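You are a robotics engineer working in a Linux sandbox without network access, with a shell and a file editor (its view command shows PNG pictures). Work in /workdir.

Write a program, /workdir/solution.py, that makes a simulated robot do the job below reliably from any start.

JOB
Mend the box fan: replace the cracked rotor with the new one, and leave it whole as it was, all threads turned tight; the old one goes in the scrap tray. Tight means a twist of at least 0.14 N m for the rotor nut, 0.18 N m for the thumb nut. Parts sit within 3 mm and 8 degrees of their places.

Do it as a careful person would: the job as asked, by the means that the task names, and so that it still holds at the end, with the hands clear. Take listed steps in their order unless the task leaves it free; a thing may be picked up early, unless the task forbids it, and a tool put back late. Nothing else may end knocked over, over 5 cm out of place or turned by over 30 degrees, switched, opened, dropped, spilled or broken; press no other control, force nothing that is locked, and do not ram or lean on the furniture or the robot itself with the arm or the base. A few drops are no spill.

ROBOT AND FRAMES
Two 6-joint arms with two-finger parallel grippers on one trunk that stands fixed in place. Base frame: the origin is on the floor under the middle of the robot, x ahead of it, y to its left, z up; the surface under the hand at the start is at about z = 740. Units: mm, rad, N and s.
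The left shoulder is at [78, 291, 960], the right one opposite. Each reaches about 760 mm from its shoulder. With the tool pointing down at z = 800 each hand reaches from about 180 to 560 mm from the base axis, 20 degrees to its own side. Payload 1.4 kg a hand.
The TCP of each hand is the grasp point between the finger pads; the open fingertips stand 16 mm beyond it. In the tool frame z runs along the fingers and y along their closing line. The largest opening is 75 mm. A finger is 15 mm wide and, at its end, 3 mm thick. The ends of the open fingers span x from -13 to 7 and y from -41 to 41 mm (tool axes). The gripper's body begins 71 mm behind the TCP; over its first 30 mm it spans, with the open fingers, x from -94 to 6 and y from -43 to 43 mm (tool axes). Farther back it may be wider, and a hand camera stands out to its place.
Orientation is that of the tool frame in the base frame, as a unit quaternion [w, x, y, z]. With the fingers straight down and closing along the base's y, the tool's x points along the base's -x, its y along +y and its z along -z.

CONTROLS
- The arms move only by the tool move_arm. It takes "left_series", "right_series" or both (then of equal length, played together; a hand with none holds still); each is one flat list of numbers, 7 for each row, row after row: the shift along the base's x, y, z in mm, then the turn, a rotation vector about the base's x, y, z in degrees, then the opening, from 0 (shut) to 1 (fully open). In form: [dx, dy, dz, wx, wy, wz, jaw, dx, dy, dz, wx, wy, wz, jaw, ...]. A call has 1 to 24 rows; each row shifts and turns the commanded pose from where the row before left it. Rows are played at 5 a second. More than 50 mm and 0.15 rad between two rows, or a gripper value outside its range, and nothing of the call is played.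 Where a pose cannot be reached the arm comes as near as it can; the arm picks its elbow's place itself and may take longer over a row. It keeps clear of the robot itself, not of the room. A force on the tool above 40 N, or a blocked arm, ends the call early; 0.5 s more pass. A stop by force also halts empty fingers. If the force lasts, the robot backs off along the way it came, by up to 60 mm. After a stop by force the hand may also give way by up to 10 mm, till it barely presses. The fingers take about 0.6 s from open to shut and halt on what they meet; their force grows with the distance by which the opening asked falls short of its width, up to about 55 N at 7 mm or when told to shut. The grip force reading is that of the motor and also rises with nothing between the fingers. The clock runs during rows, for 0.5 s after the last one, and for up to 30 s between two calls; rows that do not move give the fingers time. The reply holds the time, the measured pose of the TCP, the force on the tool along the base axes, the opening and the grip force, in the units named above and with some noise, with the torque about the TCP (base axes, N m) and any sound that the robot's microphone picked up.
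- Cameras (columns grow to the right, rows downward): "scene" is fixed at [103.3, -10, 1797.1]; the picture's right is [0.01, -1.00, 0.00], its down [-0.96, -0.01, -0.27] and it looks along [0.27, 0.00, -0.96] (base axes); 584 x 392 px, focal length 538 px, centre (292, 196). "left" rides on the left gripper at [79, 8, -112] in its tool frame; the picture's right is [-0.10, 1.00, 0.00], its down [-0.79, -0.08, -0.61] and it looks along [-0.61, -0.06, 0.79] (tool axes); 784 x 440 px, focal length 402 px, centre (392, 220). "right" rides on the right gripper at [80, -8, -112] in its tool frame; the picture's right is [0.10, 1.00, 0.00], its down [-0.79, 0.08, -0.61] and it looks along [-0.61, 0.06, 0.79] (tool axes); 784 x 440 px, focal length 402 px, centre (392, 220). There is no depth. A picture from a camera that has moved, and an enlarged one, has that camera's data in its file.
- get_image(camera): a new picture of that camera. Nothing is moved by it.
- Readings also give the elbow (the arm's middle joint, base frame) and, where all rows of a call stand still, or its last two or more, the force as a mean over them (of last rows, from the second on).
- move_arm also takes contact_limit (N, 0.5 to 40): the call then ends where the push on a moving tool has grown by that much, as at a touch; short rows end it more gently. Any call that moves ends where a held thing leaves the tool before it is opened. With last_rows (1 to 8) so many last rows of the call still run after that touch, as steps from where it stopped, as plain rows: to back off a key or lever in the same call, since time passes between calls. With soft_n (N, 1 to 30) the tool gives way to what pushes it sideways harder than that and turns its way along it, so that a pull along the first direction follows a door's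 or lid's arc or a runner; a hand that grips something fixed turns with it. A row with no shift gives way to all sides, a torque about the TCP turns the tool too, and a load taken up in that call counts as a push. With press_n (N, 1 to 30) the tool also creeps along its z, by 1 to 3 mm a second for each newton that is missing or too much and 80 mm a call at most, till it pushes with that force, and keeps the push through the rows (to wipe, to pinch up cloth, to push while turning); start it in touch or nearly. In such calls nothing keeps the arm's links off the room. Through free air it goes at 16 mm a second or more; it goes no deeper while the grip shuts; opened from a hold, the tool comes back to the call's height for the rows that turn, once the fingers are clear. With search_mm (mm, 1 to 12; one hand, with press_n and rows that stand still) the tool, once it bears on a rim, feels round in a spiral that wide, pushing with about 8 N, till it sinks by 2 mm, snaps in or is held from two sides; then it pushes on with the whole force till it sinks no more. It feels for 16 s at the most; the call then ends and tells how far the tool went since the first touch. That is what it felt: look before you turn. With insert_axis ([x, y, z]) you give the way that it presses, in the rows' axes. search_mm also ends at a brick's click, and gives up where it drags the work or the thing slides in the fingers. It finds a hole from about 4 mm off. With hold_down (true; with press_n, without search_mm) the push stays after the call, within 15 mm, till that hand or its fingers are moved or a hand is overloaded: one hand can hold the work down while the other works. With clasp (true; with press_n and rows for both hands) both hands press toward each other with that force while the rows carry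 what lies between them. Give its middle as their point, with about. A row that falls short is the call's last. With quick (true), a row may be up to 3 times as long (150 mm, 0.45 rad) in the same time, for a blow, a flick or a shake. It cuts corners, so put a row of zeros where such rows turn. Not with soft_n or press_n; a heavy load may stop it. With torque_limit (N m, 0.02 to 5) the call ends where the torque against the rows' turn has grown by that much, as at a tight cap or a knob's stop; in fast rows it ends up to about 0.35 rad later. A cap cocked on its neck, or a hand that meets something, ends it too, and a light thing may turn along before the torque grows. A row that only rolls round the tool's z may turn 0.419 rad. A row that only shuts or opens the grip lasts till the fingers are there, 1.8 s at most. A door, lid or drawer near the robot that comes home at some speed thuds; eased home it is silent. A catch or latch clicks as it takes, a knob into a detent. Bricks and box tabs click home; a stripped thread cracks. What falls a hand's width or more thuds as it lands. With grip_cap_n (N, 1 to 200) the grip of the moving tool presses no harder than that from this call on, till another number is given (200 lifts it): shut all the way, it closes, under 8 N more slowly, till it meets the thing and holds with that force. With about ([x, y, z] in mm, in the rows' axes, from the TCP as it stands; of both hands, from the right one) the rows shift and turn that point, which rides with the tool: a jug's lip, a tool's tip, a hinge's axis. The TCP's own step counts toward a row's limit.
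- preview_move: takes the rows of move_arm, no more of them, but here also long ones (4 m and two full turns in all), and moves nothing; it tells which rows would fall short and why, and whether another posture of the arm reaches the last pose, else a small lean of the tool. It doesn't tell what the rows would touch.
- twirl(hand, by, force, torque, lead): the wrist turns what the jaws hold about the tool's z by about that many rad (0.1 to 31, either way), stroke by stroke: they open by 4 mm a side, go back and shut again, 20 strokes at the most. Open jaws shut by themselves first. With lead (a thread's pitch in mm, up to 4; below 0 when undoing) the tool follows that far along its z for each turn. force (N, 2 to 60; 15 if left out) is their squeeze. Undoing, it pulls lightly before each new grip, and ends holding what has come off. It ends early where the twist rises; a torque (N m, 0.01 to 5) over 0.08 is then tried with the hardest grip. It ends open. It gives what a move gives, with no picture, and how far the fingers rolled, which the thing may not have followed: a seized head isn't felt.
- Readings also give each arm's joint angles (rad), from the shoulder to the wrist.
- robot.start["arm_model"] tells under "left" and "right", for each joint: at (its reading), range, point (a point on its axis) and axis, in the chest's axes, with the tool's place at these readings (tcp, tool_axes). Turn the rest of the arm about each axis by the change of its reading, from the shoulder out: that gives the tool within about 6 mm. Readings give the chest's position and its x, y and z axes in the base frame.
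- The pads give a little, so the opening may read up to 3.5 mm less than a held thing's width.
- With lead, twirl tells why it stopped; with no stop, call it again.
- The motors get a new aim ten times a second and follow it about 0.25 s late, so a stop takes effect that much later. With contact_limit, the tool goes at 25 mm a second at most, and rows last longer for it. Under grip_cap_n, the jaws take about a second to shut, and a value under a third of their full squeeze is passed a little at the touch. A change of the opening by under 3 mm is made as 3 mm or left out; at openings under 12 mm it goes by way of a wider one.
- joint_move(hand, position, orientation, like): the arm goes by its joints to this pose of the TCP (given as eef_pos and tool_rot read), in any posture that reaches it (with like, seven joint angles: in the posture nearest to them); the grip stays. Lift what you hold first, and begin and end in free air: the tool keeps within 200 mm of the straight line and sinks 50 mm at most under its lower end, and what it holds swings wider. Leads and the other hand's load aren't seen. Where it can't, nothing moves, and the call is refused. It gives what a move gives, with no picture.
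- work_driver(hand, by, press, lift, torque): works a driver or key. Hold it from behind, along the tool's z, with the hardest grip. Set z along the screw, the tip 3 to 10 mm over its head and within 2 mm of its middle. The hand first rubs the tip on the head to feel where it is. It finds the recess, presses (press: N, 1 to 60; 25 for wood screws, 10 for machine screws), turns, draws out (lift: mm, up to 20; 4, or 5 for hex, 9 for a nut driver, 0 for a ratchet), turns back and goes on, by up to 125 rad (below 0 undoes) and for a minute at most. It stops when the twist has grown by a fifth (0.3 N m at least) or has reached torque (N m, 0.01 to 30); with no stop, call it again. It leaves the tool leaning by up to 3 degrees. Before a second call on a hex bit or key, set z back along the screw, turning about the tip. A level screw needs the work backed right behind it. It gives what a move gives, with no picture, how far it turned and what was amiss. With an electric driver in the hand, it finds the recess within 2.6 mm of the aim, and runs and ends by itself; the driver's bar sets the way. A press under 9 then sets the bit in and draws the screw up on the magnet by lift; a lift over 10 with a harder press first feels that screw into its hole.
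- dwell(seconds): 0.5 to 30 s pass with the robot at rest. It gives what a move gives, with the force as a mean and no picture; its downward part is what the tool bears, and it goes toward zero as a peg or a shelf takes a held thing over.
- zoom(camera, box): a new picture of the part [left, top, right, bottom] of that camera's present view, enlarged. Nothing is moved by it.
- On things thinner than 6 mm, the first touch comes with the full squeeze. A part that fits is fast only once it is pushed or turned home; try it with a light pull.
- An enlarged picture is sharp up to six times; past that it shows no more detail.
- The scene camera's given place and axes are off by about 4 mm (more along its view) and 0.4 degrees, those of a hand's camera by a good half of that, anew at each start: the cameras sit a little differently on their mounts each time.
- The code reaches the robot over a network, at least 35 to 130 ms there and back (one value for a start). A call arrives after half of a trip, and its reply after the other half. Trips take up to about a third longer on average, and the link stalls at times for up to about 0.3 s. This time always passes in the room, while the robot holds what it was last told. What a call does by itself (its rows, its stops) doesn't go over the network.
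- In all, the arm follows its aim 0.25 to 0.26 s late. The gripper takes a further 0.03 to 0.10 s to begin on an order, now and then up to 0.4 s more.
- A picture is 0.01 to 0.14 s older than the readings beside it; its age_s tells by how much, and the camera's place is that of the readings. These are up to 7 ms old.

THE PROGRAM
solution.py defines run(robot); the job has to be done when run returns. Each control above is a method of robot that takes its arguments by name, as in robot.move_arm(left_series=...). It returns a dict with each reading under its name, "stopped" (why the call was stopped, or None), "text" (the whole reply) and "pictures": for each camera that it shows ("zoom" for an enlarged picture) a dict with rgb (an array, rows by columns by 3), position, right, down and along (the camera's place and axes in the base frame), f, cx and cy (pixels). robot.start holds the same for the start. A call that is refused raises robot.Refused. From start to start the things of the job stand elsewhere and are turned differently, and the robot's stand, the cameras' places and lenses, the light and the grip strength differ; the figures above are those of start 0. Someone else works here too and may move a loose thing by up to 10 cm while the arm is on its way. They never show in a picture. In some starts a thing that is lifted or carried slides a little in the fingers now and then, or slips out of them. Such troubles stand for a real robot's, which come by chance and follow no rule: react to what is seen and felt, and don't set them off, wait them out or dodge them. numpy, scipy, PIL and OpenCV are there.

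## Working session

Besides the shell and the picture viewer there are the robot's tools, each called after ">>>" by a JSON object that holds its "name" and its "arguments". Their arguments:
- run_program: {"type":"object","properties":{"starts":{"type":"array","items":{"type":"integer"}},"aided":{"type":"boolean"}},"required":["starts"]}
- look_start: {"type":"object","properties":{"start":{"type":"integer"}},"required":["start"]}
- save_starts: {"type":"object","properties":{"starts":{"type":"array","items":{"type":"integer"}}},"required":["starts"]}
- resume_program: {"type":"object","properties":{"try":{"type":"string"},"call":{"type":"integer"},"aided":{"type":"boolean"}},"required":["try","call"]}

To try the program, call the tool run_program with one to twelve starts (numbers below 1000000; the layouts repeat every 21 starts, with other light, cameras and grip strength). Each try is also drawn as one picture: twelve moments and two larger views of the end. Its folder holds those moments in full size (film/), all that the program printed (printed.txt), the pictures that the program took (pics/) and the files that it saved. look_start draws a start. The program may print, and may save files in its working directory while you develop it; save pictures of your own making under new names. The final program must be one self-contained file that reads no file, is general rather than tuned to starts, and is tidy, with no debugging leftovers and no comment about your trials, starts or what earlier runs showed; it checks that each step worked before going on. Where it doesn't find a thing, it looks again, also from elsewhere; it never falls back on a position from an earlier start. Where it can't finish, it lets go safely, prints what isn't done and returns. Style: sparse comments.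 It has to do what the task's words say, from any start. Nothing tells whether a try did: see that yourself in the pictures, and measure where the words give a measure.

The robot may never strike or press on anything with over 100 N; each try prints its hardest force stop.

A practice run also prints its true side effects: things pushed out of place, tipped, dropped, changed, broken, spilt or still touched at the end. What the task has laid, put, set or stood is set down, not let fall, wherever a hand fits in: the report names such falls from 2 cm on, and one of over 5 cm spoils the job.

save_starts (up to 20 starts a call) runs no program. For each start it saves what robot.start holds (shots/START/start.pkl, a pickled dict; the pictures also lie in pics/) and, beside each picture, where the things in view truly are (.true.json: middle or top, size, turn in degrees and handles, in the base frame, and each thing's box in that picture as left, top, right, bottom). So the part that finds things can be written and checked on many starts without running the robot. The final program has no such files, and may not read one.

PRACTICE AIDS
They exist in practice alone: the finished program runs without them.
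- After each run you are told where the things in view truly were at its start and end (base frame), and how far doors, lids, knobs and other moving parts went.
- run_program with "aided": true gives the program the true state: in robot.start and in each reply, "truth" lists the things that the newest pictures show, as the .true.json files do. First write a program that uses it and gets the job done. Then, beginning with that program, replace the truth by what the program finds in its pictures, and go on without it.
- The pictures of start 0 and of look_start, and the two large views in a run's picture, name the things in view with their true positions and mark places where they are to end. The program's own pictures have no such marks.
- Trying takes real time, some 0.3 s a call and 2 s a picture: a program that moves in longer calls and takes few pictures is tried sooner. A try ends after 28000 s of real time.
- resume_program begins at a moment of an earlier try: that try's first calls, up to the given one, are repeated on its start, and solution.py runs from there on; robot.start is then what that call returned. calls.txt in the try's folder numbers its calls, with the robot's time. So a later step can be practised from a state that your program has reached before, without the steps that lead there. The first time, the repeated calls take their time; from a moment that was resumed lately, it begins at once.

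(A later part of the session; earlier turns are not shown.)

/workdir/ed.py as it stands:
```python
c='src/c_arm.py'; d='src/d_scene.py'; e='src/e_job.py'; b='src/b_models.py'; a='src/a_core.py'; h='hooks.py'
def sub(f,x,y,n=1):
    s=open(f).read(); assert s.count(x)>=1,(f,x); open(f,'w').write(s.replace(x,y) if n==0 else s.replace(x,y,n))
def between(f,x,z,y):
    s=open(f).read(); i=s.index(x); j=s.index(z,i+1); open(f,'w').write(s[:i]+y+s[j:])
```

>>> {"name": "run_program", "arguments": {"starts": [21,22,23,25,28,29,32,33], "aided": true}}

```text
start 21: the program ran to its end; ended at 1193 s after 642 calls; force stops 0; side effects: none; picture: runs/024_start21/film.png
truly, at the start (base frame, mm): new rotor middle [364.0, 324.0, 751.0], turned -42.0 degrees; wire guard middle [358.0, 10.0, 807.0], turned -90.0 degrees; rotor nut middle [358.0, 10.0, 792.0], turned -90.0 degrees; thumb nut middle [301.0, 67.0, 813.0], turned -90.0 degrees; thumb nut middle [415.0, 67.0, 813.0], turned -90.0 degrees; thumb nut middle [301.0, -47.0, 813.0], turned -90.0 degrees; thumb nut middle [415.0, -47.0, 813.0], turned -90.0 degrees; cracked rotor middle [358.0, 10.0, 773.0], turned -90.0 degrees; scrap tray top [418.0, -290.0, 744.0], turned -90.0 degrees; box fan case middle [358.0, 10.0, 781.0], turned -90.0 degrees; scrap tray middle [418.0, -290.0, 757.0], turned -90.0 degrees; box fan leaflet middle [663.0, 91.0, 873.0], turned -76.0 degrees
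truly, at the end (base frame, mm): new rotor middle [357.0, 9.0, 773.0], turned -91.0 degrees; wire guard middle [358.0, 10.0, 807.0], turned -90.0 degrees; rotor nut middle [358.0, 10.0, 792.0], turned -81.0 degrees; thumb nut middle [300.0, 66.0, 813.0], turned -106.0 degrees; thumb nut middle [414.0, 67.0, 813.0], turned -116.0 degrees; thumb nut middle [301.0, -48.0, 813.0], turned -107.0 degrees; thumb nut middle [415.0, -47.0, 813.0], turned -113.0 degrees; cracked rotor middle [421.0, -291.0, 755.0], turned -135.0 degrees; scrap tray top [418.0, -290.0, 744.0], turned -90.0 degrees; scrap tray middle [418.0, -290.0, 757.0], turned -90.0 degrees
The fan is mended.
calls 642 t 1192.7 real 1302

start 22: the program ran to its end; ended at 1253 s after 738 calls; force stops 0; side effects: none; picture: runs/024_start22/film.png
truly, at the start (base frame, mm): new rotor middle [418.0, 445.0, 751.0], turned -68.0 degrees; wire guard middle [458.0, 110.0, 807.0], turned -90.0 degrees; rotor nut middle [458.0, 110.0, 792.0], turned -90.0 degrees; thumb nut middle [401.0, 167.0, 813.0], turned -90.0 degrees; thumb nut middle [515.0, 167.0, 813.0], turned -90.0 degrees; thumb nut middle [401.0, 53.0, 813.0], turned -90.0 degrees; thumb nut middle [515.0, 53.0, 813.0], turned -90.0 degrees; cracked rotor middle [458.0, 110.0, 773.0], turned -90.0 degrees; scrap tray top [518.0, -190.0, 744.0], turned -90.0 degrees; box fan case middle [458.0, 110.0, 781.0], turned -90.0 degrees; scrap tray middle [518.0, -190.0, 757.0], turned -90.0 degrees
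truly, at the end (base frame, mm): new rotor middle [457.0, 110.0, 773.0], turned -113.0 degrees; wire guard middle [457.0, 109.0, 807.0], turned -90.0 degrees; rotor nut middle [458.0, 110.0, 792.0], turned -84.0 degrees; thumb nut middle [401.0, 167.0, 813.0], turned -110.0 degrees; thumb nut middle [515.0, 166.0, 813.0], turned -119.0 degrees; thumb nut middle [400.0, 53.0, 813.0], turned -111.0 degrees; thumb nut middle [514.0, 52.0, 813.0], turned -102.0 degrees; cracked rotor middle [522.0, -188.0, 755.0], turned -120.0 degrees; scrap tray top [518.0, -190.0, 744.0], turned -90.0 degrees; scrap tray middle [518.0, -190.0, 757.0], turned -90.0 degrees; box fan case middle [458.0, 110.0, 781.0], turned -90.0 degrees
  [call 437, t 755, step 11] Trouble: the thumb nut is not where it was
The fan is mended.
calls 738 t 1253.0 real 1384

start 23: the program ran to its end; ended at 1195 s after 673 calls; force stops 0; side effects: none; picture: runs/024_start23/film.png
truly, at the start (base frame, mm): new rotor middle [368.0, 110.0, 751.0], turned -25.0 degrees; wire guard middle [458.0, -90.0, 807.0], turned -90.0 degrees; rotor nut middle [458.0, -90.0, 792.0], turned -90.0 degrees; thumb nut middle [401.0, -33.0, 813.0], turned -90.0 degrees; thumb nut middle [515.0, -33.0, 813.0], turned -90.0 degrees; thumb nut middle [401.0, -147.0, 813.0], turned -90.0 degrees; thumb nut middle [515.0, -147.0, 813.0], turned -90.0 degrees; cracked rotor middle [458.0, -90.0, 773.0], turned -90.0 degrees; scrap tray top [518.0, -390.0, 744.0], turned -90.0 degrees; box fan case middle [458.0, -90.0, 781.0], turned -90.0 degrees; scrap tray middle [518.0, -390.0, 757.0], turned -90.0 degrees
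truly, at the end (base frame, mm): new rotor middle [459.0, -90.0, 773.0], turned -38.0 degrees; wire guard middle [458.0, -90.0, 807.0], turned -89.0 degrees; rotor nut middle [458.0, -90.0, 792.0], turned -80.0 degrees; thumb nut middle [401.0, -33.0, 813.0], turned -109.0 degrees; thumb nut middle [515.0, -32.0, 813.0], turned -129.0 degrees; thumb nut middle [402.0, -147.0, 813.0], turned -103.0 degrees; thumb nut middle [542.0, -280.0, 753.0], turned 53.0 degrees; cracked rotor middle [518.0, -392.0, 755.0], turned -128.0 degrees; scrap tray top [518.0, -390.0, 744.0], turned -90.0 degrees; scrap tray middle [518.0, -390.0, 757.0], turned -90.0 degrees; box fan case middle [458.0, -90.0, 781.0], turned -90.0 degrees
  [call 278, t 575, step 7] Trouble: the scrap tray is not where it was
  [call 618, t 1129, step 14] Trouble: the thumb nut is not where it was
  [call 628, t 1141, step 14] Trouble: the thumb nut is not where it was
  [call 638, t 1153, step 14] Trouble: the thumb nut is not where it was
  [call 648, t 1165, step 14] Trouble: the thumb nut is not where it was
  [call 658, t 1177, step 14] Trouble: the thumb nut is not where it was
  [call 667, t 1187, step 14] Trouble: the thumb nut is not where it was
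Not done: fit a thumb nut
calls 673 t 1194.8 real 1306

start 25: the program ran to its end; ended at 90 s after 88 calls; force stops 0; side effects: none; picture: runs/024_start25/film.png
truly, at the start (base frame, mm): new rotor middle [509.0, 155.0, 751.0], turned 42.0 degrees; wire guard middle [458.0, -40.0, 807.0], turned -90.0 degrees; rotor nut middle [458.0, -40.0, 792.0], turned -90.0 degrees; thumb nut middle [401.0, 17.0, 813.0], turned -90.0 degrees; thumb nut middle [515.0, 17.0, 813.0], turned -90.0 degrees; thumb nut middle [401.0, -97.0, 813.0], turned -90.0 degrees; thumb nut middle [515.0, -97.0, 813.0], turned -90.0 degrees; cracked rotor middle [458.0, -40.0, 773.0], turned -90.0 degrees; scrap tray top [518.0, -340.0, 744.0], turned -90.0 degrees; box fan case middle [458.0, -40.0, 781.0], turned -90.0 degrees; scrap tray middle [518.0, -340.0, 757.0], turned -90.0 degrees
truly, at the end (base frame, mm): new rotor middle [509.0, 155.0, 751.0], turned 42.0 degrees; wire guard middle [458.0, -40.0, 807.0], turned -90.0 degrees; rotor nut middle [458.0, -40.0, 792.0], turned -90.0 degrees; thumb nut middle [401.0, 17.0, 813.0], turned -90.0 degrees; thumb nut middle [515.0, 17.0, 813.0], turned -90.0 degrees; thumb nut middle [401.0, -97.0, 813.0], turned -90.0 degrees; thumb nut middle [515.0, -97.0, 813.0], turned -90.0 degrees; cracked rotor middle [458.0, -40.0, 773.0], turned -90.0 degrees; scrap tray top [518.0, -340.0, 744.0], turned -90.0 degrees; scrap tray middle [518.0, -340.0, 757.0], turned -90.0 degrees
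  [call 33, t 33, step 1] Trouble: the fingers did not get round a thumb nut
  [call 40, t 40, step 1] Trouble: the fan is not where it was
  [call 46, t 46, step 1] Trouble: the fan is not where it was
  [call 52, t 52, step 1] Trouble: the fan is not where it was
  [call 65, t 67, step 1] Trouble: the fingers did not get round a thumb nut
  [call 82, t 83, step 1] Trouble: the fingers did not get round a thumb nut
Not done: take off a thumb nut; take off a thumb nut; take off a thumb nut; take off a thumb nut; take off a guard; take off a rotor nut; lay the cracked rotor in the scrap tray; fit a new rotor; fit a rotor nut; fit a guard; fit a thumb nut; fit a thumb nut; fit a thumb nut; fit a thumb nut
calls 88 t 90.2 real 80

start 28: the program ran to its end; ended at 1256 s after 726 calls; force stops 0; side effects: none; picture: runs/024_start28/film.png
truly, at the start (base frame, mm): new rotor middle [327.0, 175.0, 751.0], turned 84.0 degrees; wire guard middle [458.0, 10.0, 807.0], turned -90.0 degrees; rotor nut middle [458.0, 10.0, 792.0], turned -90.0 degrees; thumb nut middle [401.0, 67.0, 813.0], turned -90.0 degrees; thumb nut middle [515.0, 67.0, 813.0], turned -90.0 degrees; thumb nut middle [401.0, -47.0, 813.0], turned -90.0 degrees; thumb nut middle [515.0, -47.0, 813.0], turned -90.0 degrees; cracked rotor middle [458.0, 10.0, 773.0], turned -90.0 degrees; scrap tray top [518.0, -290.0, 744.0], turned -90.0 degrees; box fan case middle [458.0, 10.0, 781.0], turned -90.0 degrees; scrap tray middle [518.0, -290.0, 757.0], turned -90.0 degrees; box fan leaflet middle [717.0, 123.0, 873.0], turned -103.0 degrees
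truly, at the end (base frame, mm): new rotor middle [458.0, 10.0, 773.0], turned 76.0 degrees; wire guard middle [457.0, 10.0, 807.0], turned -89.0 degrees; rotor nut middle [458.0, 10.0, 792.0], turned 78.0 degrees; thumb nut middle [400.0, 66.0, 813.0], turned -112.0 degrees; thumb nut middle [514.0, 68.0, 813.0], turned -110.0 degrees; thumb nut middle [402.0, -48.0, 813.0], turned -103.0 degrees; thumb nut middle [516.0, -46.0, 813.0], turned 106.0 degrees; cracked rotor middle [520.0, -290.0, 755.0], turned -126.0 degrees; scrap tray top [518.0, -290.0, 744.0], turned -90.0 degrees; scrap tray middle [518.0, -290.0, 757.0], turned -90.0 degrees
  [call 243, t 482, step 6] Trouble: the fingers did not get round a rotor nut
The fan is mended.
calls 726 t 1256.1 real 1309

start 29: the program ran to its end; ended at 1152 s after 647 calls; force stops 0; side effects: none; picture: runs/024_start29/film.png
truly, at the start (base frame, mm): new rotor middle [370.0, 128.0, 751.0], turned -102.0 degrees; wire guard middle [358.0, -90.0, 807.0], turned -90.0 degrees; rotor nut middle [358.0, -90.0, 792.0], turned -90.0 degrees; thumb nut middle [301.0, -33.0, 813.0], turned -90.0 degrees; thumb nut middle [415.0, -33.0, 813.0], turned -90.0 degrees; thumb nut middle [301.0, -147.0, 813.0], turned -90.0 degrees; thumb nut middle [415.0, -147.0, 813.0], turned -90.0 degrees; cracked rotor middle [358.0, -90.0, 773.0], turned -90.0 degrees; scrap tray top [418.0, -390.0, 744.0], turned -90.0 degrees; box fan case middle [358.0, -90.0, 781.0], turned -90.0 degrees; scrap tray middle [418.0, -390.0, 757.0], turned -90.0 degrees; box fan leaflet middle [629.0, 19.0, 873.0], turned -86.0 degrees
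truly, at the end (base frame, mm): new rotor middle [358.0, -91.0, 773.0], turned -125.0 degrees; wire guard middle [356.0, -91.0, 807.0], turned -90.0 degrees; rotor nut middle [357.0, -91.0, 792.0], turned -60.0 degrees; thumb nut middle [300.0, -34.0, 813.0], turned -107.0 degrees; thumb nut middle [414.0, -34.0, 813.0], turned -108.0 degrees; thumb nut middle [301.0, -148.0, 813.0], turned -105.0 degrees; thumb nut middle [415.0, -148.0, 813.0], turned -101.0 degrees; cracked rotor middle [418.0, -390.0, 755.0], turned -137.0 degrees; scrap tray top [418.0, -390.0, 744.0], turned -90.0 degrees; scrap tray middle [418.0, -390.0, 757.0], turned -90.0 degrees; box fan case middle [357.0, -91.0, 781.0], turned -90.0 degrees
The fan is mended.
calls 647 t 1151.5 real 1198

start 32: the program ran to its end; ended at 503 s after 305 calls; force stops 0; side effects: none; picture: runs/024_start32/film.png
truly, at the start (base frame, mm): new rotor middle [610.0, 287.0, 751.0], turned -78.0 degrees; wire guard middle [458.0, 10.0, 807.0], turned -90.0 degrees; rotor nut middle [458.0, 10.0, 792.0], turned -90.0 degrees; thumb nut middle [401.0, 67.0, 813.0], turned -90.0 degrees; thumb nut middle [515.0, 67.0, 813.0], turned -90.0 degrees; thumb nut middle [401.0, -47.0, 813.0], turned -90.0 degrees; thumb nut middle [515.0, -47.0, 813.0], turned -90.0 degrees; cracked rotor middle [458.0, 10.0, 773.0], turned -90.0 degrees; scrap tray top [518.0, -290.0, 744.0], turned -90.0 degrees; box fan case middle [458.0, 10.0, 781.0], turned -90.0 degrees; scrap tray middle [518.0, -290.0, 757.0], turned -90.0 degrees
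truly, at the end (base frame, mm): new rotor middle [610.0, 287.0, 751.0], turned -78.0 degrees; wire guard middle [458.0, 10.0, 807.0], turned -90.0 degrees; thumb nut middle [320.0, 70.0, 750.0], turned -69.0 degrees; thumb nut middle [470.0, 163.0, 750.0], turned -35.0 degrees; thumb nut middle [319.0, -55.0, 750.0], turned -95.0 degrees; thumb nut middle [515.0, -47.0, 813.0], turned -90.0 degrees; cracked rotor middle [458.0, 10.0, 773.0], turned -90.0 degrees; scrap tray top [518.0, -290.0, 744.0], turned -90.0 degrees; scrap tray middle [518.0, -290.0, 757.0], turned -90.0 degrees
  [call 33, t 33, step 1] Trouble: the fingers did not get round a thumb nut
  [call 48, t 49, step 1] Trouble: the fingers did not get round a thumb nut
  [call 184, t 352, step 3] Trouble: the thumb nut is still fast
  [call 211, t 388, step 3] Trouble: the thumb nut is still fast
  [call 234, t 421, step 3] Trouble: the fan is not where it was
  [call 269, t 463, step 4] Trouble: the fan is not where it was
  [call 276, t 471, step 4] Trouble: the fan is not where it was
  [call 282, t 478, step 4] Trouble: the fan is not where it was
  [call 288, t 484, step 4] Trouble: the fan is not where it was
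  [call 294, t 491, step 4] Trouble: the fan is not where it was
  [call 300, t 497, step 4] Trouble: the fan is not where it was
Not done: take off a thumb nut; take off a guard; take off a rotor nut; lay the cracked rotor in the scrap tray; fit a new rotor; fit a rotor nut; fit a guard; fit a thumb nut; fit a thumb nut; fit a thumb nut; fit a thumb nut
calls 305 t 503.4 real 560

start 33: the program ran to its end; ended at 666 s after 362 calls; force stops 0; side effects: none; picture: runs/024_start33/film.png
truly, at the start (base frame, mm): new rotor middle [367.0, 334.0, 751.0], turned 116.0 degrees; wire guard middle [358.0, 110.0, 807.0], turned -90.0 degrees; rotor nut middle [358.0, 110.0, 792.0], turned -90.0 degrees; thumb nut middle [301.0, 167.0, 813.0], turned -90.0 degrees; thumb nut middle [415.0, 167.0, 813.0], turned -90.0 degrees; thumb nut middle [301.0, 53.0, 813.0], turned -90.0 degrees; thumb nut middle [415.0, 53.0, 813.0], turned -90.0 degrees; cracked rotor middle [358.0, 110.0, 773.0], turned -90.0 degrees; scrap tray top [418.0, -190.0, 744.0], turned -90.0 degrees; box fan case middle [358.0, 110.0, 781.0], turned -90.0 degrees; scrap tray middle [418.0, -190.0, 757.0], turned -90.0 degrees; box fan leaflet middle [662.0, 3.0, 873.0], turned -89.0 degrees
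truly, at the end (base frame, mm): new rotor middle [359.0, 110.0, 773.0], turned 60.0 degrees; wire guard middle [528.0, 311.0, 747.0], turned -45.0 degrees; rotor nut middle [247.0, -10.0, 747.0], turned -124.0 degrees; thumb nut middle [315.0, 247.0, 750.0], turned -54.0 degrees; thumb nut middle [417.0, 246.0, 750.0], turned 4.0 degrees; thumb nut middle [287.0, -44.0, 750.0], turned -166.0 degrees; thumb nut middle [343.0, -25.0, 750.0], turned -127.0 degrees; cracked rotor middle [417.0, -193.0, 755.0], turned -123.0 degrees; scrap tray top [418.0, -190.0, 744.0], turned -90.0 degrees; scrap tray middle [418.0, -190.0, 757.0], turned -90.0 degrees; box fan case middle [358.0, 110.0, 781.0], turned -89.0 degrees
  [call 258, t 559, step 7] Trouble: the fingers did not get round the cracked rotor
  [call 294, t 596, step 8] Trouble: the new rotor is not where it was
  [call 329, t 631, step 9] Trouble: a pose is out of reach
  [call 335, t 638, step 9] Trouble: a pose is out of reach
  [call 341, t 645, step 9] Trouble: a pose is out of reach
  [call 347, t 651, step 9] Trouble: a pose is out of reach
  [call 352, t 656, step 9] Trouble: a pose is out of reach
  [call 357, t 661, step 9] Trouble: a pose is out of reach
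Not done: fit a rotor nut; fit a guard; fit a thumb nut; fit a thumb nut; fit a thumb nut; fit a thumb nut
calls 362 t 666.1 real 700
```

View /workdir/runs/024_start21/film.png

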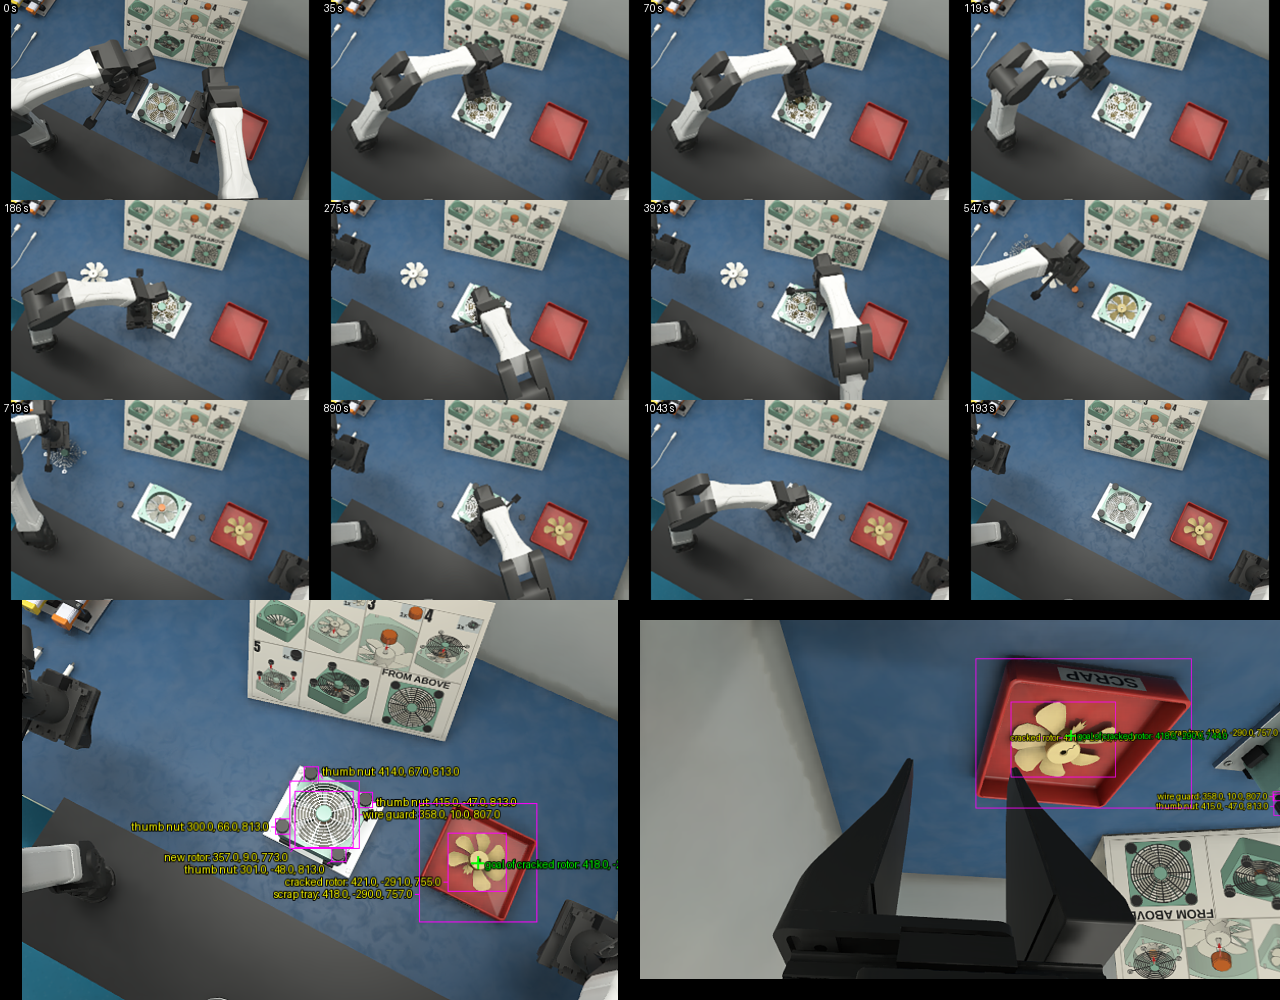

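```bash
cd /workdir
awk '/==== step 9/{f=1} /==== step 10/{f=0} f' runs/024_start21/trace.txt | cut -c1-200 | tail -42
```

```text
 342  627.0   inspect True 37/38 hold [-0.9  0.2  1.2] [0.4 0. ] rotor nut at [ 0.1 -0.  59.9] yaw 2.5 tilt 0.4 | est-true [-0.8  1.   0.4] yaw -80.0 tilt 0
 343  628.7    mv l 4 [  0.2  -0.1 -12.1  -0.1  -0.1   0. ] jaw 22 {'contact_limit': 10.0} F [-3.4  2.8  1.8] Tz 0.04 gap 26.2 47.8 
 344  628.7 look l at [-0.2 -0.  59.9] yaw -46 True 212/239 innov [-0.4 -0.   0.1] [-0.1  0.   0.1]
 344  628.7   inspect True 36/38 hold [-1.2  0.2  1.5] [ 0.5 -0. ] rotor nut at [-1.   1.  50.9] yaw 2.7 tilt 0.5 | est-true [-1.   0.9  0.4] yaw -80.0 tilt 0
 345  630.1    mv l 2 [0. 0. 0. 0. 0. 0.] jaw 37  F [-0.7  1.  -0.6] Tz -0.02 gap 37.2 0.1 
 345  630.1   let go rotor nut [ 0.   0.  49.7]
 345  630.1 >> tighten rotor nut
 346  632.0    mv l 2 [-1.1  1.7 64.9  0.5  0.2 -0.1] jaw 37 {'quick': True} F [ 0.4 -0.7 -1.5] Tz 0.02 gap 37.2 0.1 
 347  632.0 look l at [  0.5  -0.7 121.8] yaw -46 True 188/206 innov [-1.3 -0.3 -0.3] [ 0.1  0.1 -0.1]
 348  633.1    mv l 1 [  0.7   0.2 -42.    0.   -0.2  -0. ] jaw 37 {'quick': True} F [ 1.4 -1.4  0.6] Tz -0.05 gap 37.2 0.0 
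 349  634.9    mv l 5 [   6.3   -2.7   -1.     4.5   -4.6 -105.9] jaw 37 {'quick': True} F [-5.1  4.1 -0.6] Tz 0.07 gap 37.2 0.0 
 350  634.9 look l at [ 1.8 -1.4 82.4] yaw -152 True 200/209 innov [ 1.6 -1.   0.7] [-0.2 -0.3 -0.1]
 351  637.8    mv l 10 [ -8.8  -3.   -1.   -8.5   8.8 211.3] jaw 37 {'quick': True} F [-2.3  3.9  0.3] Tz -0.02 gap 37.2 0.0 
 352  637.8 look l at [-0.7  0.2 82.3] yaw 60 True 193/210 innov [-0.2 -0.1 -0.3] [ 0.   0.1 -0.3]
 353  638.8    mv l 1 [ 0.6 -0.2 -1.3 -0.  -0.   0.3] jaw 37  F [-2.   2.8  1.2] Tz -0.03 gap 37.2 0.1 
 354  640.4    mv l 5 [  0.3  -0.3 -20.1  -0.   -0.   -0. ] jaw 37 {'contact_limit': 10.0} F [ 0.6 -1.1  0.8] Tz 0.0 gap 37.2 0.0 
 355  641.2    mv l 1 [-0.3  0.9 -0.3 -0.1 -0.   0.1] jaw 37  F [-2.6  2.   1. ] Tz 0.03 gap 37.2 0.0 
 356  647.0    mv l 23 [ 0.  -0.  -0.6 -0.   0.  -0. ] jaw 37 {'quick': True} F [ 4.2 -2.7 -1. ] Tz -0.09 gap 37.2 0.2 
 357  652.9    mv l 23 [-0.3  0.1 -0.7 -0.   0.  -0. ] jaw 37 {'quick': True} F [-3.5  4.6  0.4] Tz -0.06 gap 37.0 0.1 
 358  652.9 look l at [ 0.9  1.1 57.7] yaw 61 True 191/209 innov [1.1 0.2 0.4] [-0.  -0.1  0.8]
 358  652.9   gauge 4.95 count 4.82 55/75 true (array([ 0.,  0., 57.]), -143.0, 0)
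 359  658.6    mv l 23 [-1.1 -0.5 -0.5  0.1  0.1 -0.9] jaw 37 {'quick': True} F [-2.9  5.   0.1] Tz -0.05 gap 37.0 0.1 
 360  664.5    mv l 23 [ 0.1 -0.4 -0.7 -0.   0.   0. ] jaw 37 {'quick': True} F [-2.1  2.9 -0.7] Tz -0.07 gap 37.0 0.0 
 361  670.5    mv l 23 [-0.   0.1 -0.5 -0.  -0.1  0. ] jaw 37 {'quick': True} F [-1.4  2.6 -0.9] Tz -0.04 gap 37.2 0.0 
 362  670.5 look l at [ 0.9  0.5 55.4] yaw 61 True 190/209 innov [ 0.5  0.2 -0.4] [ 0.  -0.   0.4]
 362  670.5   gauge 2.84 count 3.06 52/75 true (array([ 0.,  0., 55.]), -56.0, 0)
 363  676.6    mv l 23 [-0.6 -0.3  0.2 -0.1 -0.  -0.4] jaw 37 {'quick': True} F [ 1.2 -0.3 -0.7] Tz -0.04 gap 37.0 0.1 
 364  682.5    mv l 23 [-0.1  0.2 -0.6  0.   0.   0. ] jaw 37 {'quick': True} F [-3.5  3.9  0.6] Tz -0.06 gap 37.0 0.0 
 365  688.5    mv l 23 [-0.3 -0.1 -0.5  0.  -0.  -0. ] jaw 37 {'quick': True} F [-4.9  3.4  0.9] Tz -0.03 gap 37.2 0.1 
 366  688.5 look l at [-0.5 -0.1 54.9] yaw 60 True 190/214 innov [-0.3  0.1  0.1] [-0.   0.   0.2]
 366  688.5   gauge 1.12 count 1.29 49/75 true (array([ 0.,  0., 53.]), 31.0, 0)
 367  694.5    mv l 23 [ 0.4 -0.  -0.5 -0.  -0.  -0.1] jaw 37 {'quick': True} F [-1.4  1.2 -0.4] Tz -0.04 gap 37.0 0.1 
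 368  700.5    mv l 24 [   7.7    3.7   -0.3    8.2   -8.5 -211.3] jaw 22 {'quick': True, 'torque_limit': 0.28} F [-0.1  0.8  2.5] Tz 0.07 gap 26.0 47.4 
 369  703.6    mv l 12 [ -7.7  -3.8  -0.2  -8.1   8.5 211.2] jaw 37 {'quick': True} F [-3.7  6.4  0.1] Tz -0.07 gap 37.0 0.1 
 370  703.6 look l at [ 0.3  0.6 53.4] yaw 61 True 186/209 innov [ 0.5  0.3 -0.4] [ 0.   0.  -0.1]
 370  703.6   gauge 0.14 count 0.11 54/75 true (array([ 0.,  0., 52.]), -31.0, 0)
 371  706.7    mv l 24 [   7.3    3.5    0.6    8.2   -8.6 -211.2] jaw 22 {'quick': True, 'torque_limit': 0.28} F [-1.7  2.  -0.9] Tz -0.17 gap 26.2 43.0 ['stopped in row 8 (left hand): the torque gre
 372  708.6    mv l 5 [-1.6 -3.2  0.  -1.6  2.8 52.1] jaw 37 {'quick': True} F [-1.4  2.8 -0.5] Tz -0.03 gap 37.2 0.0 
 373  708.6 look l at [-0.6  0.3 56.3] yaw 60 True 137/223 136/223 136/223 innov [-0.5 -0.   0.1] [ 0.   0.  -0.5]
 373  708.6   gauge -0.15 count 0.00 59/75 true (array([ 0.,  0., 52.]), -81.0, 0)
 374  710.9    mv l 12 [ -0.2   2.1  -0.3   1.3  -1.5 -35.4] jaw 22 {'quick': True, 'torque_limit': 0.28} F [-2.5  3.1  0.4] Tz 0.03 gap 26.0 42.1 ['stopped in row 4 (left hand): the torque grew by th
 375  712.4    mv l 3 [-0.2 -0.6 -2.4  0.   0.4  2.1] jaw 37 {'quick': True} F [-3.2  5.4  0.2] Tz 0.06 gap 37.0 0.1 
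```

```bash
cd /workdir; for s in 21 28 29; do echo "== $s"; grep -E -A3 "torque_limit" runs/024_start$s/trace.txt | grep -E "torque_limit|gauge" | sed -e "s/{'quick': True, //" -e 's/(left hand)//' -e 's/(right hand)//' -e 's/true (array//' | cut -c1-190; done
```

```text
== 21
 368  700.5    mv l 24 [   7.7    3.7   -0.3    8.2   -8.5 -211.3] jaw 22 'torque_limit': 0.28} F [-0.1  0.8  2.5] Tz 0.07 gap 26.0 47.4 
 370  703.6   gauge 0.14 count 0.11 54/75 ([ 0.,  0., 52.]), -31.0, 0)
 371  706.7    mv l 24 [   7.3    3.5    0.6    8.2   -8.6 -211.2] jaw 22 'torque_limit': 0.28} F [-1.7  2.  -0.9] Tz -0.17 gap 26.2 43.0 ['stopped in row 8 : the torque grew by the amount a
 373  708.6   gauge -0.15 count 0.00 59/75 ([ 0.,  0., 52.]), -81.0, 0)
 374  710.9    mv l 12 [ -0.2   2.1  -0.3   1.3  -1.5 -35.4] jaw 22 'torque_limit': 0.28} F [-2.5  3.1  0.4] Tz 0.03 gap 26.0 42.1 ['stopped in row 4 : the torque grew by the amount asked; t
 457  840.7    mv l 24 [   6.8    5.    -0.3    9.4   -6.7 -211.4] jaw 20 'torque_limit': 0.32} F [-4.   1.7 -0.1] Tz 0.04 gap 23.8 42.7 
 459  843.9   gauge 0.37 count 0.11 67/70 ([57., 57., 73.]), -34.0, 0)
 460  848.1    mv l 24 [   6.9    5.2   -0.3    9.5   -6.6 -211.3] jaw 20 'torque_limit': 0.32} F [-2.9  3.4 -0.9] Tz -0.12 gap 23.8 42.4 ['stopped in row 10 : the torque grew by the amount 
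 462  850.2   gauge 0.3 count 0.00 58/70 ([57., 57., 73.]), -113.0, 0)
 463  852.2    mv l 12 [ -2.7   1.3   0.    1.4  -1.  -35.7] jaw 20 'torque_limit': 0.32} F [-3.3  2.4  0. ] Tz -0.05 gap 24.0 42.4 ['stopped in row 4 : the torque grew by the amount asked; 
 512  949.1    mv r 24 [  -4.     4.9   -0.4    3.7    2.8 -211.5] jaw 20 'torque_limit': 0.32} F [3.6 4.3 0. ] Tz 0.09 gap 24.0 41.6 
 514  952.5   gauge 0.28 count 0.11 57/71 ([-57., -57.,  73.]), -26.0, 0)
 515  956.6    mv r 24 [  -4.2    4.5   -0.4    3.7    2.8 -211.5] jaw 20 'torque_limit': 0.32} F [-2.9 -2.3  0.5] Tz -0.16 gap 24.2 47.8 ['stopped in row 10 : the torque grew by the amount 
 517  958.7   gauge 0.04 count 0.00 58/71 ([-57., -57.,  73.]), -105.0, 0)
 518  960.9    mv r 12 [ -2.   -0.2  -0.    0.7   0.5 -36. ] jaw 20 'torque_limit': 0.32} F [0.4 0.1 0.2] Tz -0.07 gap 23.8 41.8 ['stopped in row 4 : the torque grew by the amount asked; the
 573 1061.2    mv l 24 [   7.4    3.8   -0.     8.2   -8.2 -211.3] jaw 20 'torque_limit': 0.32} F [-1.4  1.9 -0.3] Tz 0.01 gap 24.0 47.0 
 575 1064.5   gauge 0.43 count 0.11 70/71 ([-57.,  57.,  73.]), -25.0, 0)
 576 1068.8    mv l 24 [   7.2    3.6    0.4    8.    -8.2 -211.4] jaw 20 'torque_limit': 0.32} F [-0.5  1.4  0.4] Tz -0.06 gap 24.2 43.0 ['stopped in row 11 : the torque grew by the amount 
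 578 1070.8   gauge -0.03 count 0.00 59/70 ([-57.,  57.,  73.]), -105.0, 0)
 579 1072.7    mv l 12 [ -0.2   2.    0.4   1.4  -1.5 -35.9] jaw 20 'torque_limit': 0.32} F [-1.1  0.6  0.3] Tz -0.05 gap 23.8 42.1 ['stopped in row 4 : the torque grew by the amount asked; 
 628 1171.8    mv r 24 [  -3.1    5.6   -0.9    3.4    1.7 -211.5] jaw 20 'torque_limit': 0.32} F [1.5 0.8 1.7] Tz -0.02 gap 24.0 42.9 
 630 1174.9   gauge 0.61 count 0.11 60/71 ([ 57., -57.,  73.]), -28.0, 0)
 631 1179.1    mv r 24 [  -3.5    6.    -0.4    3.2    1.8 -211.4] jaw 20 'torque_limit': 0.32} F [0.2 0.2 1.1] Tz -0.13 gap 23.8 41.9 ['stopped in row 11 : the torque grew by the amount ask
 633 1181.1   gauge 0.42 count 0.00 60/71 ([ 57., -57.,  73.]), -111.0, 0)
 634 1183.1    mv r 12 [ -1.7  -0.1   0.4   0.5   0.3 -35.9] jaw 20 'torque_limit': 0.32} F [-2.5 -1.2 -0.1] Tz -0.08 gap 24.0 41.9 ['stopped in row 4 : the torque grew by the amount asked; 
== 28
 408  734.2    mv l 21 [   8.9    2.2   -0.7   -8.    -4.1 -179.3] jaw 22 'torque_limit': 0.28} F [ 2.1 -1.6  0.4] Tz 0.01 gap 26.1 29.3 
 410  737.2   gauge 0.41 count 0.50 54/75 ([ 0.,  0., 52.]), -91.0, 0)
 411  742.6    mv l 21 [   9.4    2.5   -0.1   -7.8   -4.2 -179.2] jaw 22 'torque_limit': 0.28} F [-5.5  3.3  0.3] Tz 0.13 gap 26.3 35.5 
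 413  745.6   gauge -0.09 count 0.00 55/75 ([ 0.,  0., 52.]), 90.0, 0)
 414  747.7    mv l 21 [   9.1    2.4   -0.1   -7.9   -4.1 -179.3] jaw 22 'torque_limit': 0.28} F [-3.3  3.6 -0.9] Tz -0.16 gap 26.3 30.2 ['stopped in row 4 : the torque grew by the amount a
 416  749.2   gauge -0.02 count 0.00 55/75 ([ 0.,  0., 52.]), 78.0, 0)
 417  751.9    mv l 12 [  1.3   3.5   0.1  -1.5  -1.  -35.6] jaw 22 'torque_limit': 0.28} F [-9.1  6.6  0. ] Tz 0.01 gap 26.1 34.5 ['stopped in row 5 : the torque grew by the amount asked; t
 532  898.2    mv l 15 [   8.1    4.     0.9   -5.2   -3.7 -125.6] jaw 20 'torque_limit': 0.32} F [ 3.8 -0.6  0.6] Tz 0.02 gap 23.9 29.7 
 534  900.6   gauge 0.64 count 0.40 60/73 ([57., 57., 73.]), 76.0, 0)
 535  904.7    mv l 15 [   8.5    3.9    0.9   -5.3   -3.7 -125.6] jaw 20 'torque_limit': 0.32} F [-5.3  1.   0.5] Tz 0.03 gap 24.1 35.6 
 537  907.3   gauge 0.38 count 0.05 59/73 ([58., 57., 73.]), -49.0, 0)
 538  910.9    mv l 15 [   8.6    4.1    1.4   -5.1   -3.8 -125.7] jaw 20 'torque_limit': 0.32} F [ 2.3 -0.2  0.6] Tz -0.08 gap 23.9 28.5 ['stopped in row 9 : the torque grew by the amount a
 540  912.9   gauge 0.12 count 0.00 64/73 ([57., 57., 73.]), -111.0, 0)
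 541  914.9    mv l 12 [  0.8   2.8  -0.8  -1.4  -1.  -36.1] jaw 20 'torque_limit': 0.32} F [-3.8  3.   0.6] Tz -0.04 gap 24.1 29.7 ['stopped in row 4 : the torque grew by the amount asked; 
 594 1012.2    mv r 24 [  -2.6    6.5   -0.7   -7.4   -1.5 -211.5] jaw 20 'torque_limit': 0.32} F [2.4 1.6 1.1] Tz 0.04 gap 24.1 29.8 
 596 1015.4   gauge 0.46 count 0.11 64/70 ([-57., -57.,  73.]), -23.0, 0)
 597 1019.5    mv r 24 [  -2.7    6.6   -0.4   -7.4   -1.3 -211.5] jaw 20 'torque_limit': 0.32} F [1.4 1.3 0. ] Tz -0.15 gap 23.9 28.5 ['stopped in row 11 : the torque grew by the amount ask
 599 1021.6   gauge -0.27 count 0.00 58/70 ([-56., -58.,  73.]), -102.0, 0)
 600 1025.1    mv r 12 [ -1.2  -0.6  -0.7  -1.3  -0.2 -35.6] jaw 20 'torque_limit': 0.32} F [-2.6 -1.6 -0.3] Tz -0.08 gap 24.1 30.3 ['stopped in row 9 : the torque grew by the amount asked; 
 647 1115.8    mv l 24 [   8.5    2.9   -1.    -9.2   -5.3 -211.4] jaw 20 'torque_limit': 0.32} F [0.5 0.  1. ] Tz 0.04 gap 23.9 28.7 
 649 1119.0   gauge 0.37 count 0.11 54/70 ([-57.,  57.,  73.]), -32.0, 0)
 650 1122.9    mv l 24 [   8.7    3.3   -0.3   -9.2   -5.1 -211.3] jaw 20 'torque_limit': 0.32} F [0.1 0.1 1. ] Tz -0.07 gap 23.9 30.4 ['stopped in row 11 : the torque grew by the amount ask
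 652 1124.7   gauge 0.24 count 0.00 55/70 ([-57.,  57.,  73.]), -112.0, 0)
 653 1126.5    mv l 12 [  0.3   2.7  -0.7  -1.6  -1.  -36.3] jaw 20 'torque_limit': 0.32} F [-0.5  0.1 -0.7] Tz -0.07 gap 24.1 35.4 ['stopped in row 4 : the torque grew by the amount asked; 
 709 1228.7    mv r 15 [  -2.5    8.1   -1.3   -4.4   -0.4 -122.6] jaw 20 'torque_limit': 0.32} F [-3.5 -2.8  0. ] Tz 0.0 gap 23.9 29.5 
 711 1231.1   gauge 0.95 count 0.54 57/75 ([ 57., -57.,  74.]), -14.0, 0)
 712 1235.2    mv r 15 [  -2.1    8.9   -0.6   -4.4   -0.4 -122.8] jaw 20 'torque_limit': 0.32} F [-3.5 -2.1 -0.5] Tz 0.03 gap 23.9 29.2 
 714 1237.5   gauge 0.57 count 0.20 60/75 ([ 57., -57.,  73.]), -136.0, 0)
 715 1242.0    mv r 15 [  -2.6    8.5   -1.    -4.4   -0.5 -122.8] jaw 20 'torque_limit': 0.32} F [7.  3.8 1.9] Tz -0.14 gap 24.1 35.1 ['stopped in row 14 : the torque grew by the amount ask
 717 1244.5   gauge 0.54 count 0.00 56/75 ([ 57., -57.,  73.]), 109.0, 0)
 718 1246.5    mv r 12 [ -2.4   2.4  -1.3  -1.3   0.1 -35.6] jaw 20 'torque_limit': 0.32} F [-0.7 -0.3  0. ] Tz -0.07 gap 23.9 29.1 ['stopped in row 4 : the torque grew by the amount asked; 
== 29
 359  668.4    mv r 24 [  -5.7    4.    -0.3    3.    -5.6 -211.5] jaw 22 'torque_limit': 0.28} F [-3.  -1.3  0.2] Tz 0.03 gap 26.1 35.1 
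 361  671.7   gauge -0.0 count 0.11 52/75 ([ 0.,  0., 52.]), -9.0, 0)
 362  674.7    mv r 24 [  -6.1    4.1    0.1    2.9   -5.6 -211.7] jaw 22 'torque_limit': 0.28} F [-2.1 -1.9 -0.7] Tz 0.02 gap 26.1 35.0 ['stopped in row 8 : the torque grew by the amount as
 364  676.6   gauge -0.03 count 0.00 54/75 ([ 0.,  0., 52.]), -60.0, 0)
 365  678.9    mv r 12 [ -2.   -1.   -0.5   0.6  -0.9 -35.1] jaw 22 'torque_limit': 0.28} F [0.2 0.1 0.2] Tz -0.13 gap 25.7 28.8 ['stopped in row 4 : the torque grew by the amount asked; the
 457  814.1    mv r 24 [  -6.     3.8   -0.7    3.2   -5.6 -211.7] jaw 20 'torque_limit': 0.32} F [2.8 0.4 1.6] Tz 0.02 gap 24.1 34.5 
 459  817.3   gauge 0.25 count 0.11 66/70 ([58., 56., 73.]), -28.0, 0)
 460  821.5    mv r 24 [  -5.6    4.2    0.2    3.3   -5.6 -211.9] jaw 20 'torque_limit': 0.32} F [-3.1 -1.5 -0.4] Tz -0.09 gap 23.8 29.9 ['stopped in row 10 : the torque grew by the amount 
 462  823.5   gauge 0.35 count 0.00 67/70 ([57., 58., 73.]), -106.0, 0)
 463  825.6    mv r 12 [ -1.1  -1.7  -0.2   0.5  -0.9 -36.1] jaw 20 'torque_limit': 0.32} F [-2.5 -2.2 -0.5] Tz -0.05 gap 24.1 34.8 ['stopped in row 4 : the torque grew by the amount asked; 
 516  920.8    mv r 24 [  -6.     4.5   -0.7    2.6   -6.1 -211.7] jaw 20 'torque_limit': 0.32} F [-4.7 -3.2  1.7] Tz 0.07 gap 24.1 34.8 
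 518  924.1   gauge None count 0.11 64/68 ([-57., -56.,  73.]), -29.0, 0)
 519  928.5    mv r 24 [  -5.9    4.4   -0.2    2.6   -6.  -211.6] jaw 20 'torque_limit': 0.32} F [-1.5 -0.8  0.8] Tz -0.11 gap 24.1 28.7 ['stopped in row 10 : the torque grew by the amount 
 521  930.5   gauge None count 0.00 68/70 ([-57., -57.,  73.]), -105.0, 0)
 522  932.8    mv r 12 [ -1.4  -1.8   0.    0.5  -1.1 -36.4] jaw 20 'torque_limit': 0.32} F [-0.4  0.2  0.2] Tz -0.01 gap 24.1 34.9 ['stopped in row 4 : the torque grew by the amount asked; 
 574 1024.4    mv r 24 [  -6.5    2.9   -0.7    4.5   -4.7 -211.7] jaw 20 'torque_limit': 0.32} F [-1.3 -2.  -0.5] Tz 0.04 gap 24.1 34.8 
 576 1027.7   gauge 0.4 count 0.11 60/70 ([-57.,  57.,  73.]), -25.0, 0)
 577 1032.0    mv r 24 [  -6.5    3.1   -0.     4.5   -4.6 -211.7] jaw 20 'torque_limit': 0.32} F [ 0.9 -0.2  0.9] Tz -0.11 gap 23.8 32.8 ['stopped in row 11 : the torque grew by the amount 
 579 1034.4   gauge 0.16 count 0.00 61/70 ([-57.,  57.,  73.]), -105.0, 0)
 580 1036.2    mv r 12 [  0.1  -2.   -0.4   0.8  -0.8 -36.4] jaw 20 'torque_limit': 0.32} F [-1.  -0.1 -0.4] Tz -0.05 gap 24.1 28.8 ['stopped in row 4 : the torque grew by the amount asked; 
 633 1131.8    mv r 24 [  -5.4    5.3   -0.5    1.6   -6.4 -211.8] jaw 20 'torque_limit': 0.32} F [-3.3 -1.1  0. ] Tz 0.03 gap 24.1 34.8 
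 635 1135.0   gauge 0.42 count 0.11 64/71 ([ 56., -57.,  73.]), -24.0, 0)
 636 1138.6    mv r 24 [  -5.1    4.8   -0.2    1.4   -6.5 -211.8] jaw 20 'torque_limit': 0.32} F [-2.   0.2  0.3] Tz -0.15 gap 24.1 34.5 ['stopped in row 10 : the torque grew by the amount 
 638 1140.6   gauge 0.43 count 0.00 63/71 ([ 57., -56.,  73.]), -100.0, 0)
 639 1142.4    mv r 12 [ -2.2  -0.5   0.    0.3  -1.  -36.2] jaw 20 'torque_limit': 0.32} F [-1.9 -0.9 -0.6] Tz -0.12 gap 24.1 34.4 ['stopped in row 4 : the torque grew by the amount asked; 
```

```bash
cd /workdir; for s in 21 22 23 28 29; do echo "== $s"; grep -E -B3 ">> tighten" runs/024_start$s/trace.txt | grep inspect | sed -e 's/hold.*\] \(rotor\|thumb\) nut/\1/' | cut -c1-150; done; for s in 21 28; do echo; grep -E -B6 ">> pick (thumb|rotor) nut" runs/024_start$s/trace.txt | grep gauge | cut -c1-150; done
```

```text
== 21
 344  628.7   inspect True 36/38 rotor at [-1.   1.  50.9] yaw 2.7 tilt 0.5 | est-true [-1.   0.9  0.4] yaw -80.0 tilt 0
 431  766.9   inspect True 28/34 thumb at [56.7 56.3 68.7] yaw 2.0 tilt 0.4 | est-true [-0.3 -1.7 -0.3] yaw -86.0 tilt 0
 489  877.7   inspect True 29/36 thumb at [-56.  -55.7  68.7] yaw 2.1 tilt 0.6 | est-true [ 0.9  1.2 -0.3] yaw -80.0 tilt 0
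 551  991.0   inspect True 29/35 thumb at [-56.3  56.3  68.8] yaw 2.2 tilt 0.5 | est-true [-0.4 -0.7 -0.2] yaw -77.0 tilt 0
 605 1099.5   inspect True 33/35 thumb at [ 56.4 -55.6  68.1] yaw 2.5 tilt 0.8 | est-true [ 0.6  1.3 -0.9] yaw -83.0 tilt 0
== 22
 368  637.2   inspect True 37/37 rotor at [-1.4  0.7 50.9] yaw 2.8 tilt 0.2 | est-true [-1.3  0.7  0.4] yaw -82.0 tilt 0
 481  792.1   inspect True 29/36 thumb at [56.9 56.7 69.1] yaw 2.0 tilt 0.4 | est-true [-0.2 -0.3  0.1] yaw -90.0 tilt 0
 540  900.7   inspect True 32/35 thumb at [-56.8 -56.8  69.4] yaw 2.7 tilt 0.4 | est-true [-0.8  1.1  0.4] yaw -83.0 tilt 0
 598 1006.8   inspect True 30/35 thumb at [-56.8  56.6  69. ] yaw 2.4 tilt 0.5 | est-true [ 0.2 -0.4  0. ] yaw -80.0 tilt 0
 685 1134.2   inspect True 29/35 thumb at [ 57.3 -56.9  69.4] yaw -12.1 tilt 0.4 | est-true [-0.8  0.1  0.4] yaw -71.0 tilt 0
== 23
 340  637.8   inspect True 31/38 rotor at [-1.4 -0.9 51.1] yaw 2.4 tilt 0.3 | est-true [-1.4 -0.8  0.6] yaw -79.0 tilt 0
 439  787.6   inspect True 32/36 thumb at [57.5 57.  69.1] yaw 32.0 tilt 0.4 | est-true [ 1.4 -1.   0.1] yaw -102.0 tilt 0
 518  925.5   inspect True 28/32 thumb at [-56.6 -56.7  69. ] yaw 2.4 tilt 0.3 | est-true [-0.6  1.2  0. ] yaw -77.0 tilt 0
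 583 1040.7   inspect True 32/35 thumb at [-56.6  56.8  69.1] yaw 1.7 tilt 0.3 | est-true [ 0.3 -0.2  0.1] yaw -78.0 tilt 0
== 28
 384  664.3   inspect True 38/38 rotor at [-0.7  0.6 50.5] yaw 3.0 tilt 0.3 | est-true [-0.7  0.7 -0. ] yaw 78.0 tilt 0
 500  820.4   inspect True 22/35 thumb at [57.2 56.3 68.7] yaw 32.8 tilt 0.1 | est-true [ 0.2 -0.7 -0.3] yaw -85.0 tilt 0
 571  941.9   inspect True 29/36 thumb at [-56.6 -56.6  69. ] yaw 3.4 tilt 0.3 | est-true [ 0.4  0.3 -0. ] yaw -77.0 tilt 0
 624 1047.3   inspect True 28/34 thumb at [-56.4  56.3  68.8] yaw 3.3 tilt 0.8 | est-true [ 1.5 -0.6 -0.2] yaw -83.0 tilt 0
 677 1149.7   inspect True 33/39 thumb at [ 57.  -56.4  69.1] yaw 3.0 tilt 0.3 | est-true [ 0.   0.5 -0.9] yaw 136.0 tilt 0
== 29
 334  594.4   inspect True 35/38 rotor at [-0.5  0.9 50.5] yaw 17.1 tilt 0.2 | est-true [-0.6  0.9  0. ] yaw -58.0 tilt 0
 432  738.9   inspect True 33/35 thumb at [56.  55.9 68.3] yaw -1.4 tilt 0.8 | est-true [ 0.1 -2.  -0.7] yaw -78.0 tilt 0
 494  850.5   inspect True 30/36 thumb at [-56.4 -56.3  68.7] yaw -2.1 tilt 0.1 | est-true [ 0.6  0.7 -0.3] yaw -79.0 tilt 0
 552  956.7   inspect True 30/35 thumb at [-56.6  56.8  69. ] yaw -1.7 tilt 0.9 | est-true [ 0.3 -0.1 -0. ] yaw -76.0 tilt 0
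 610 1061.8   inspect True 33/35 thumb at [ 57.2 -56.2  68.8] yaw -3.2 tilt 0.5 | est-true [-0.8  0.7 -0.2] yaw -72.0 tilt 0

  46   87.6   gauge 5.41 count 5.30 55/70 true (array([57., 57., 78.]), 3.0, 0)
  50  106.1   gauge 6.21 count 6.00 62/71 true (array([57., 57., 79.]), -86.0, 0)
  87  186.3   gauge 5.33 count 5.30 54/70 true (array([-56.,  58.,  78.]), 9.0, 0)
  91  204.2   gauge 5.77 count 6.00 57/70 true (array([-56.,  58.,  79.]), -77.0, 0)
 129  286.4   gauge 5.79 count 5.30 59/71 true (array([-57., -57.,  78.]), 7.0, 0)
 133  304.6   gauge 6.19 count 6.00 65/71 true (array([-57., -57.,  79.]), -80.0, 0)
 171  386.1   gauge None count 5.30 10/71 true (array([ 57., -57.,  78.]), 2.0, 0)
 175  404.1   gauge 5.72 count 6.00 60/71 true (array([ 56., -56.,  79.]), -86.0, 0)
 234  513.5   gauge 5.24 count 5.30 62/75 true (array([ 0.,  0., 57.]), 7.0, 0)
 238  531.1   gauge 5.54 count 6.00 53/75 true (array([ 0.,  0., 58.]), -81.0, 0)
 462  850.2   gauge 0.3 count 0.00 58/70 true (array([57., 57., 73.]), -113.0, 0)
 517  958.7   gauge 0.04 count 0.00 58/71 true (array([-57., -57.,  73.]), -105.0, 0)
 578 1070.8   gauge -0.03 count 0.00 59/70 true (array([-57.,  57.,  73.]), -105.0, 0)

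  54  103.6   gauge 6.17 count 5.83 62/72 true (array([57., 57., 79.]), -169.0, 0)
  58  117.7   gauge 6.15 count 6.00 60/72 true (array([57., 58., 79.]), -114.0, 0)
  96  197.0   gauge 5.39 count 5.30 57/70 true (array([-57.,  58.,  78.]), 3.0, 0)
 100  214.4   gauge 5.9 count 6.00 54/70 true (array([-57.,  58.,  79.]), -84.0, 0)
 138  294.9   gauge 5.66 count 5.30 59/70 true (array([-57., -57.,  78.]), 9.0, 0)
 142  312.6   gauge 6.21 count 6.00 58/70 true (array([-57., -56.,  79.]), -77.0, 0)
 196  428.4   gauge 6.16 count 6.00 63/70 true (array([ 57., -56.,  79.]), 136.0, 0)
 274  563.0   gauge 5.9 count 6.00 58/75 true (array([ 0.,  0., 58.]), -100.0, 0)
 276  568.5   gauge 6.17 count 6.00 61/75 true (array([ 0.,  0., 58.]), 79.0, 0)
 540  912.9   gauge 0.12 count 0.00 64/73 true (array([57., 57., 73.]), -111.0, 0)
 599 1021.6   gauge -0.27 count 0.00 58/70 true (array([-56., -58.,  73.]), -102.0, 0)
 652 1124.7   gauge 0.24 count 0.00 55/70 true (array([-57.,  57.,  73.]), -112.0, 0)
```

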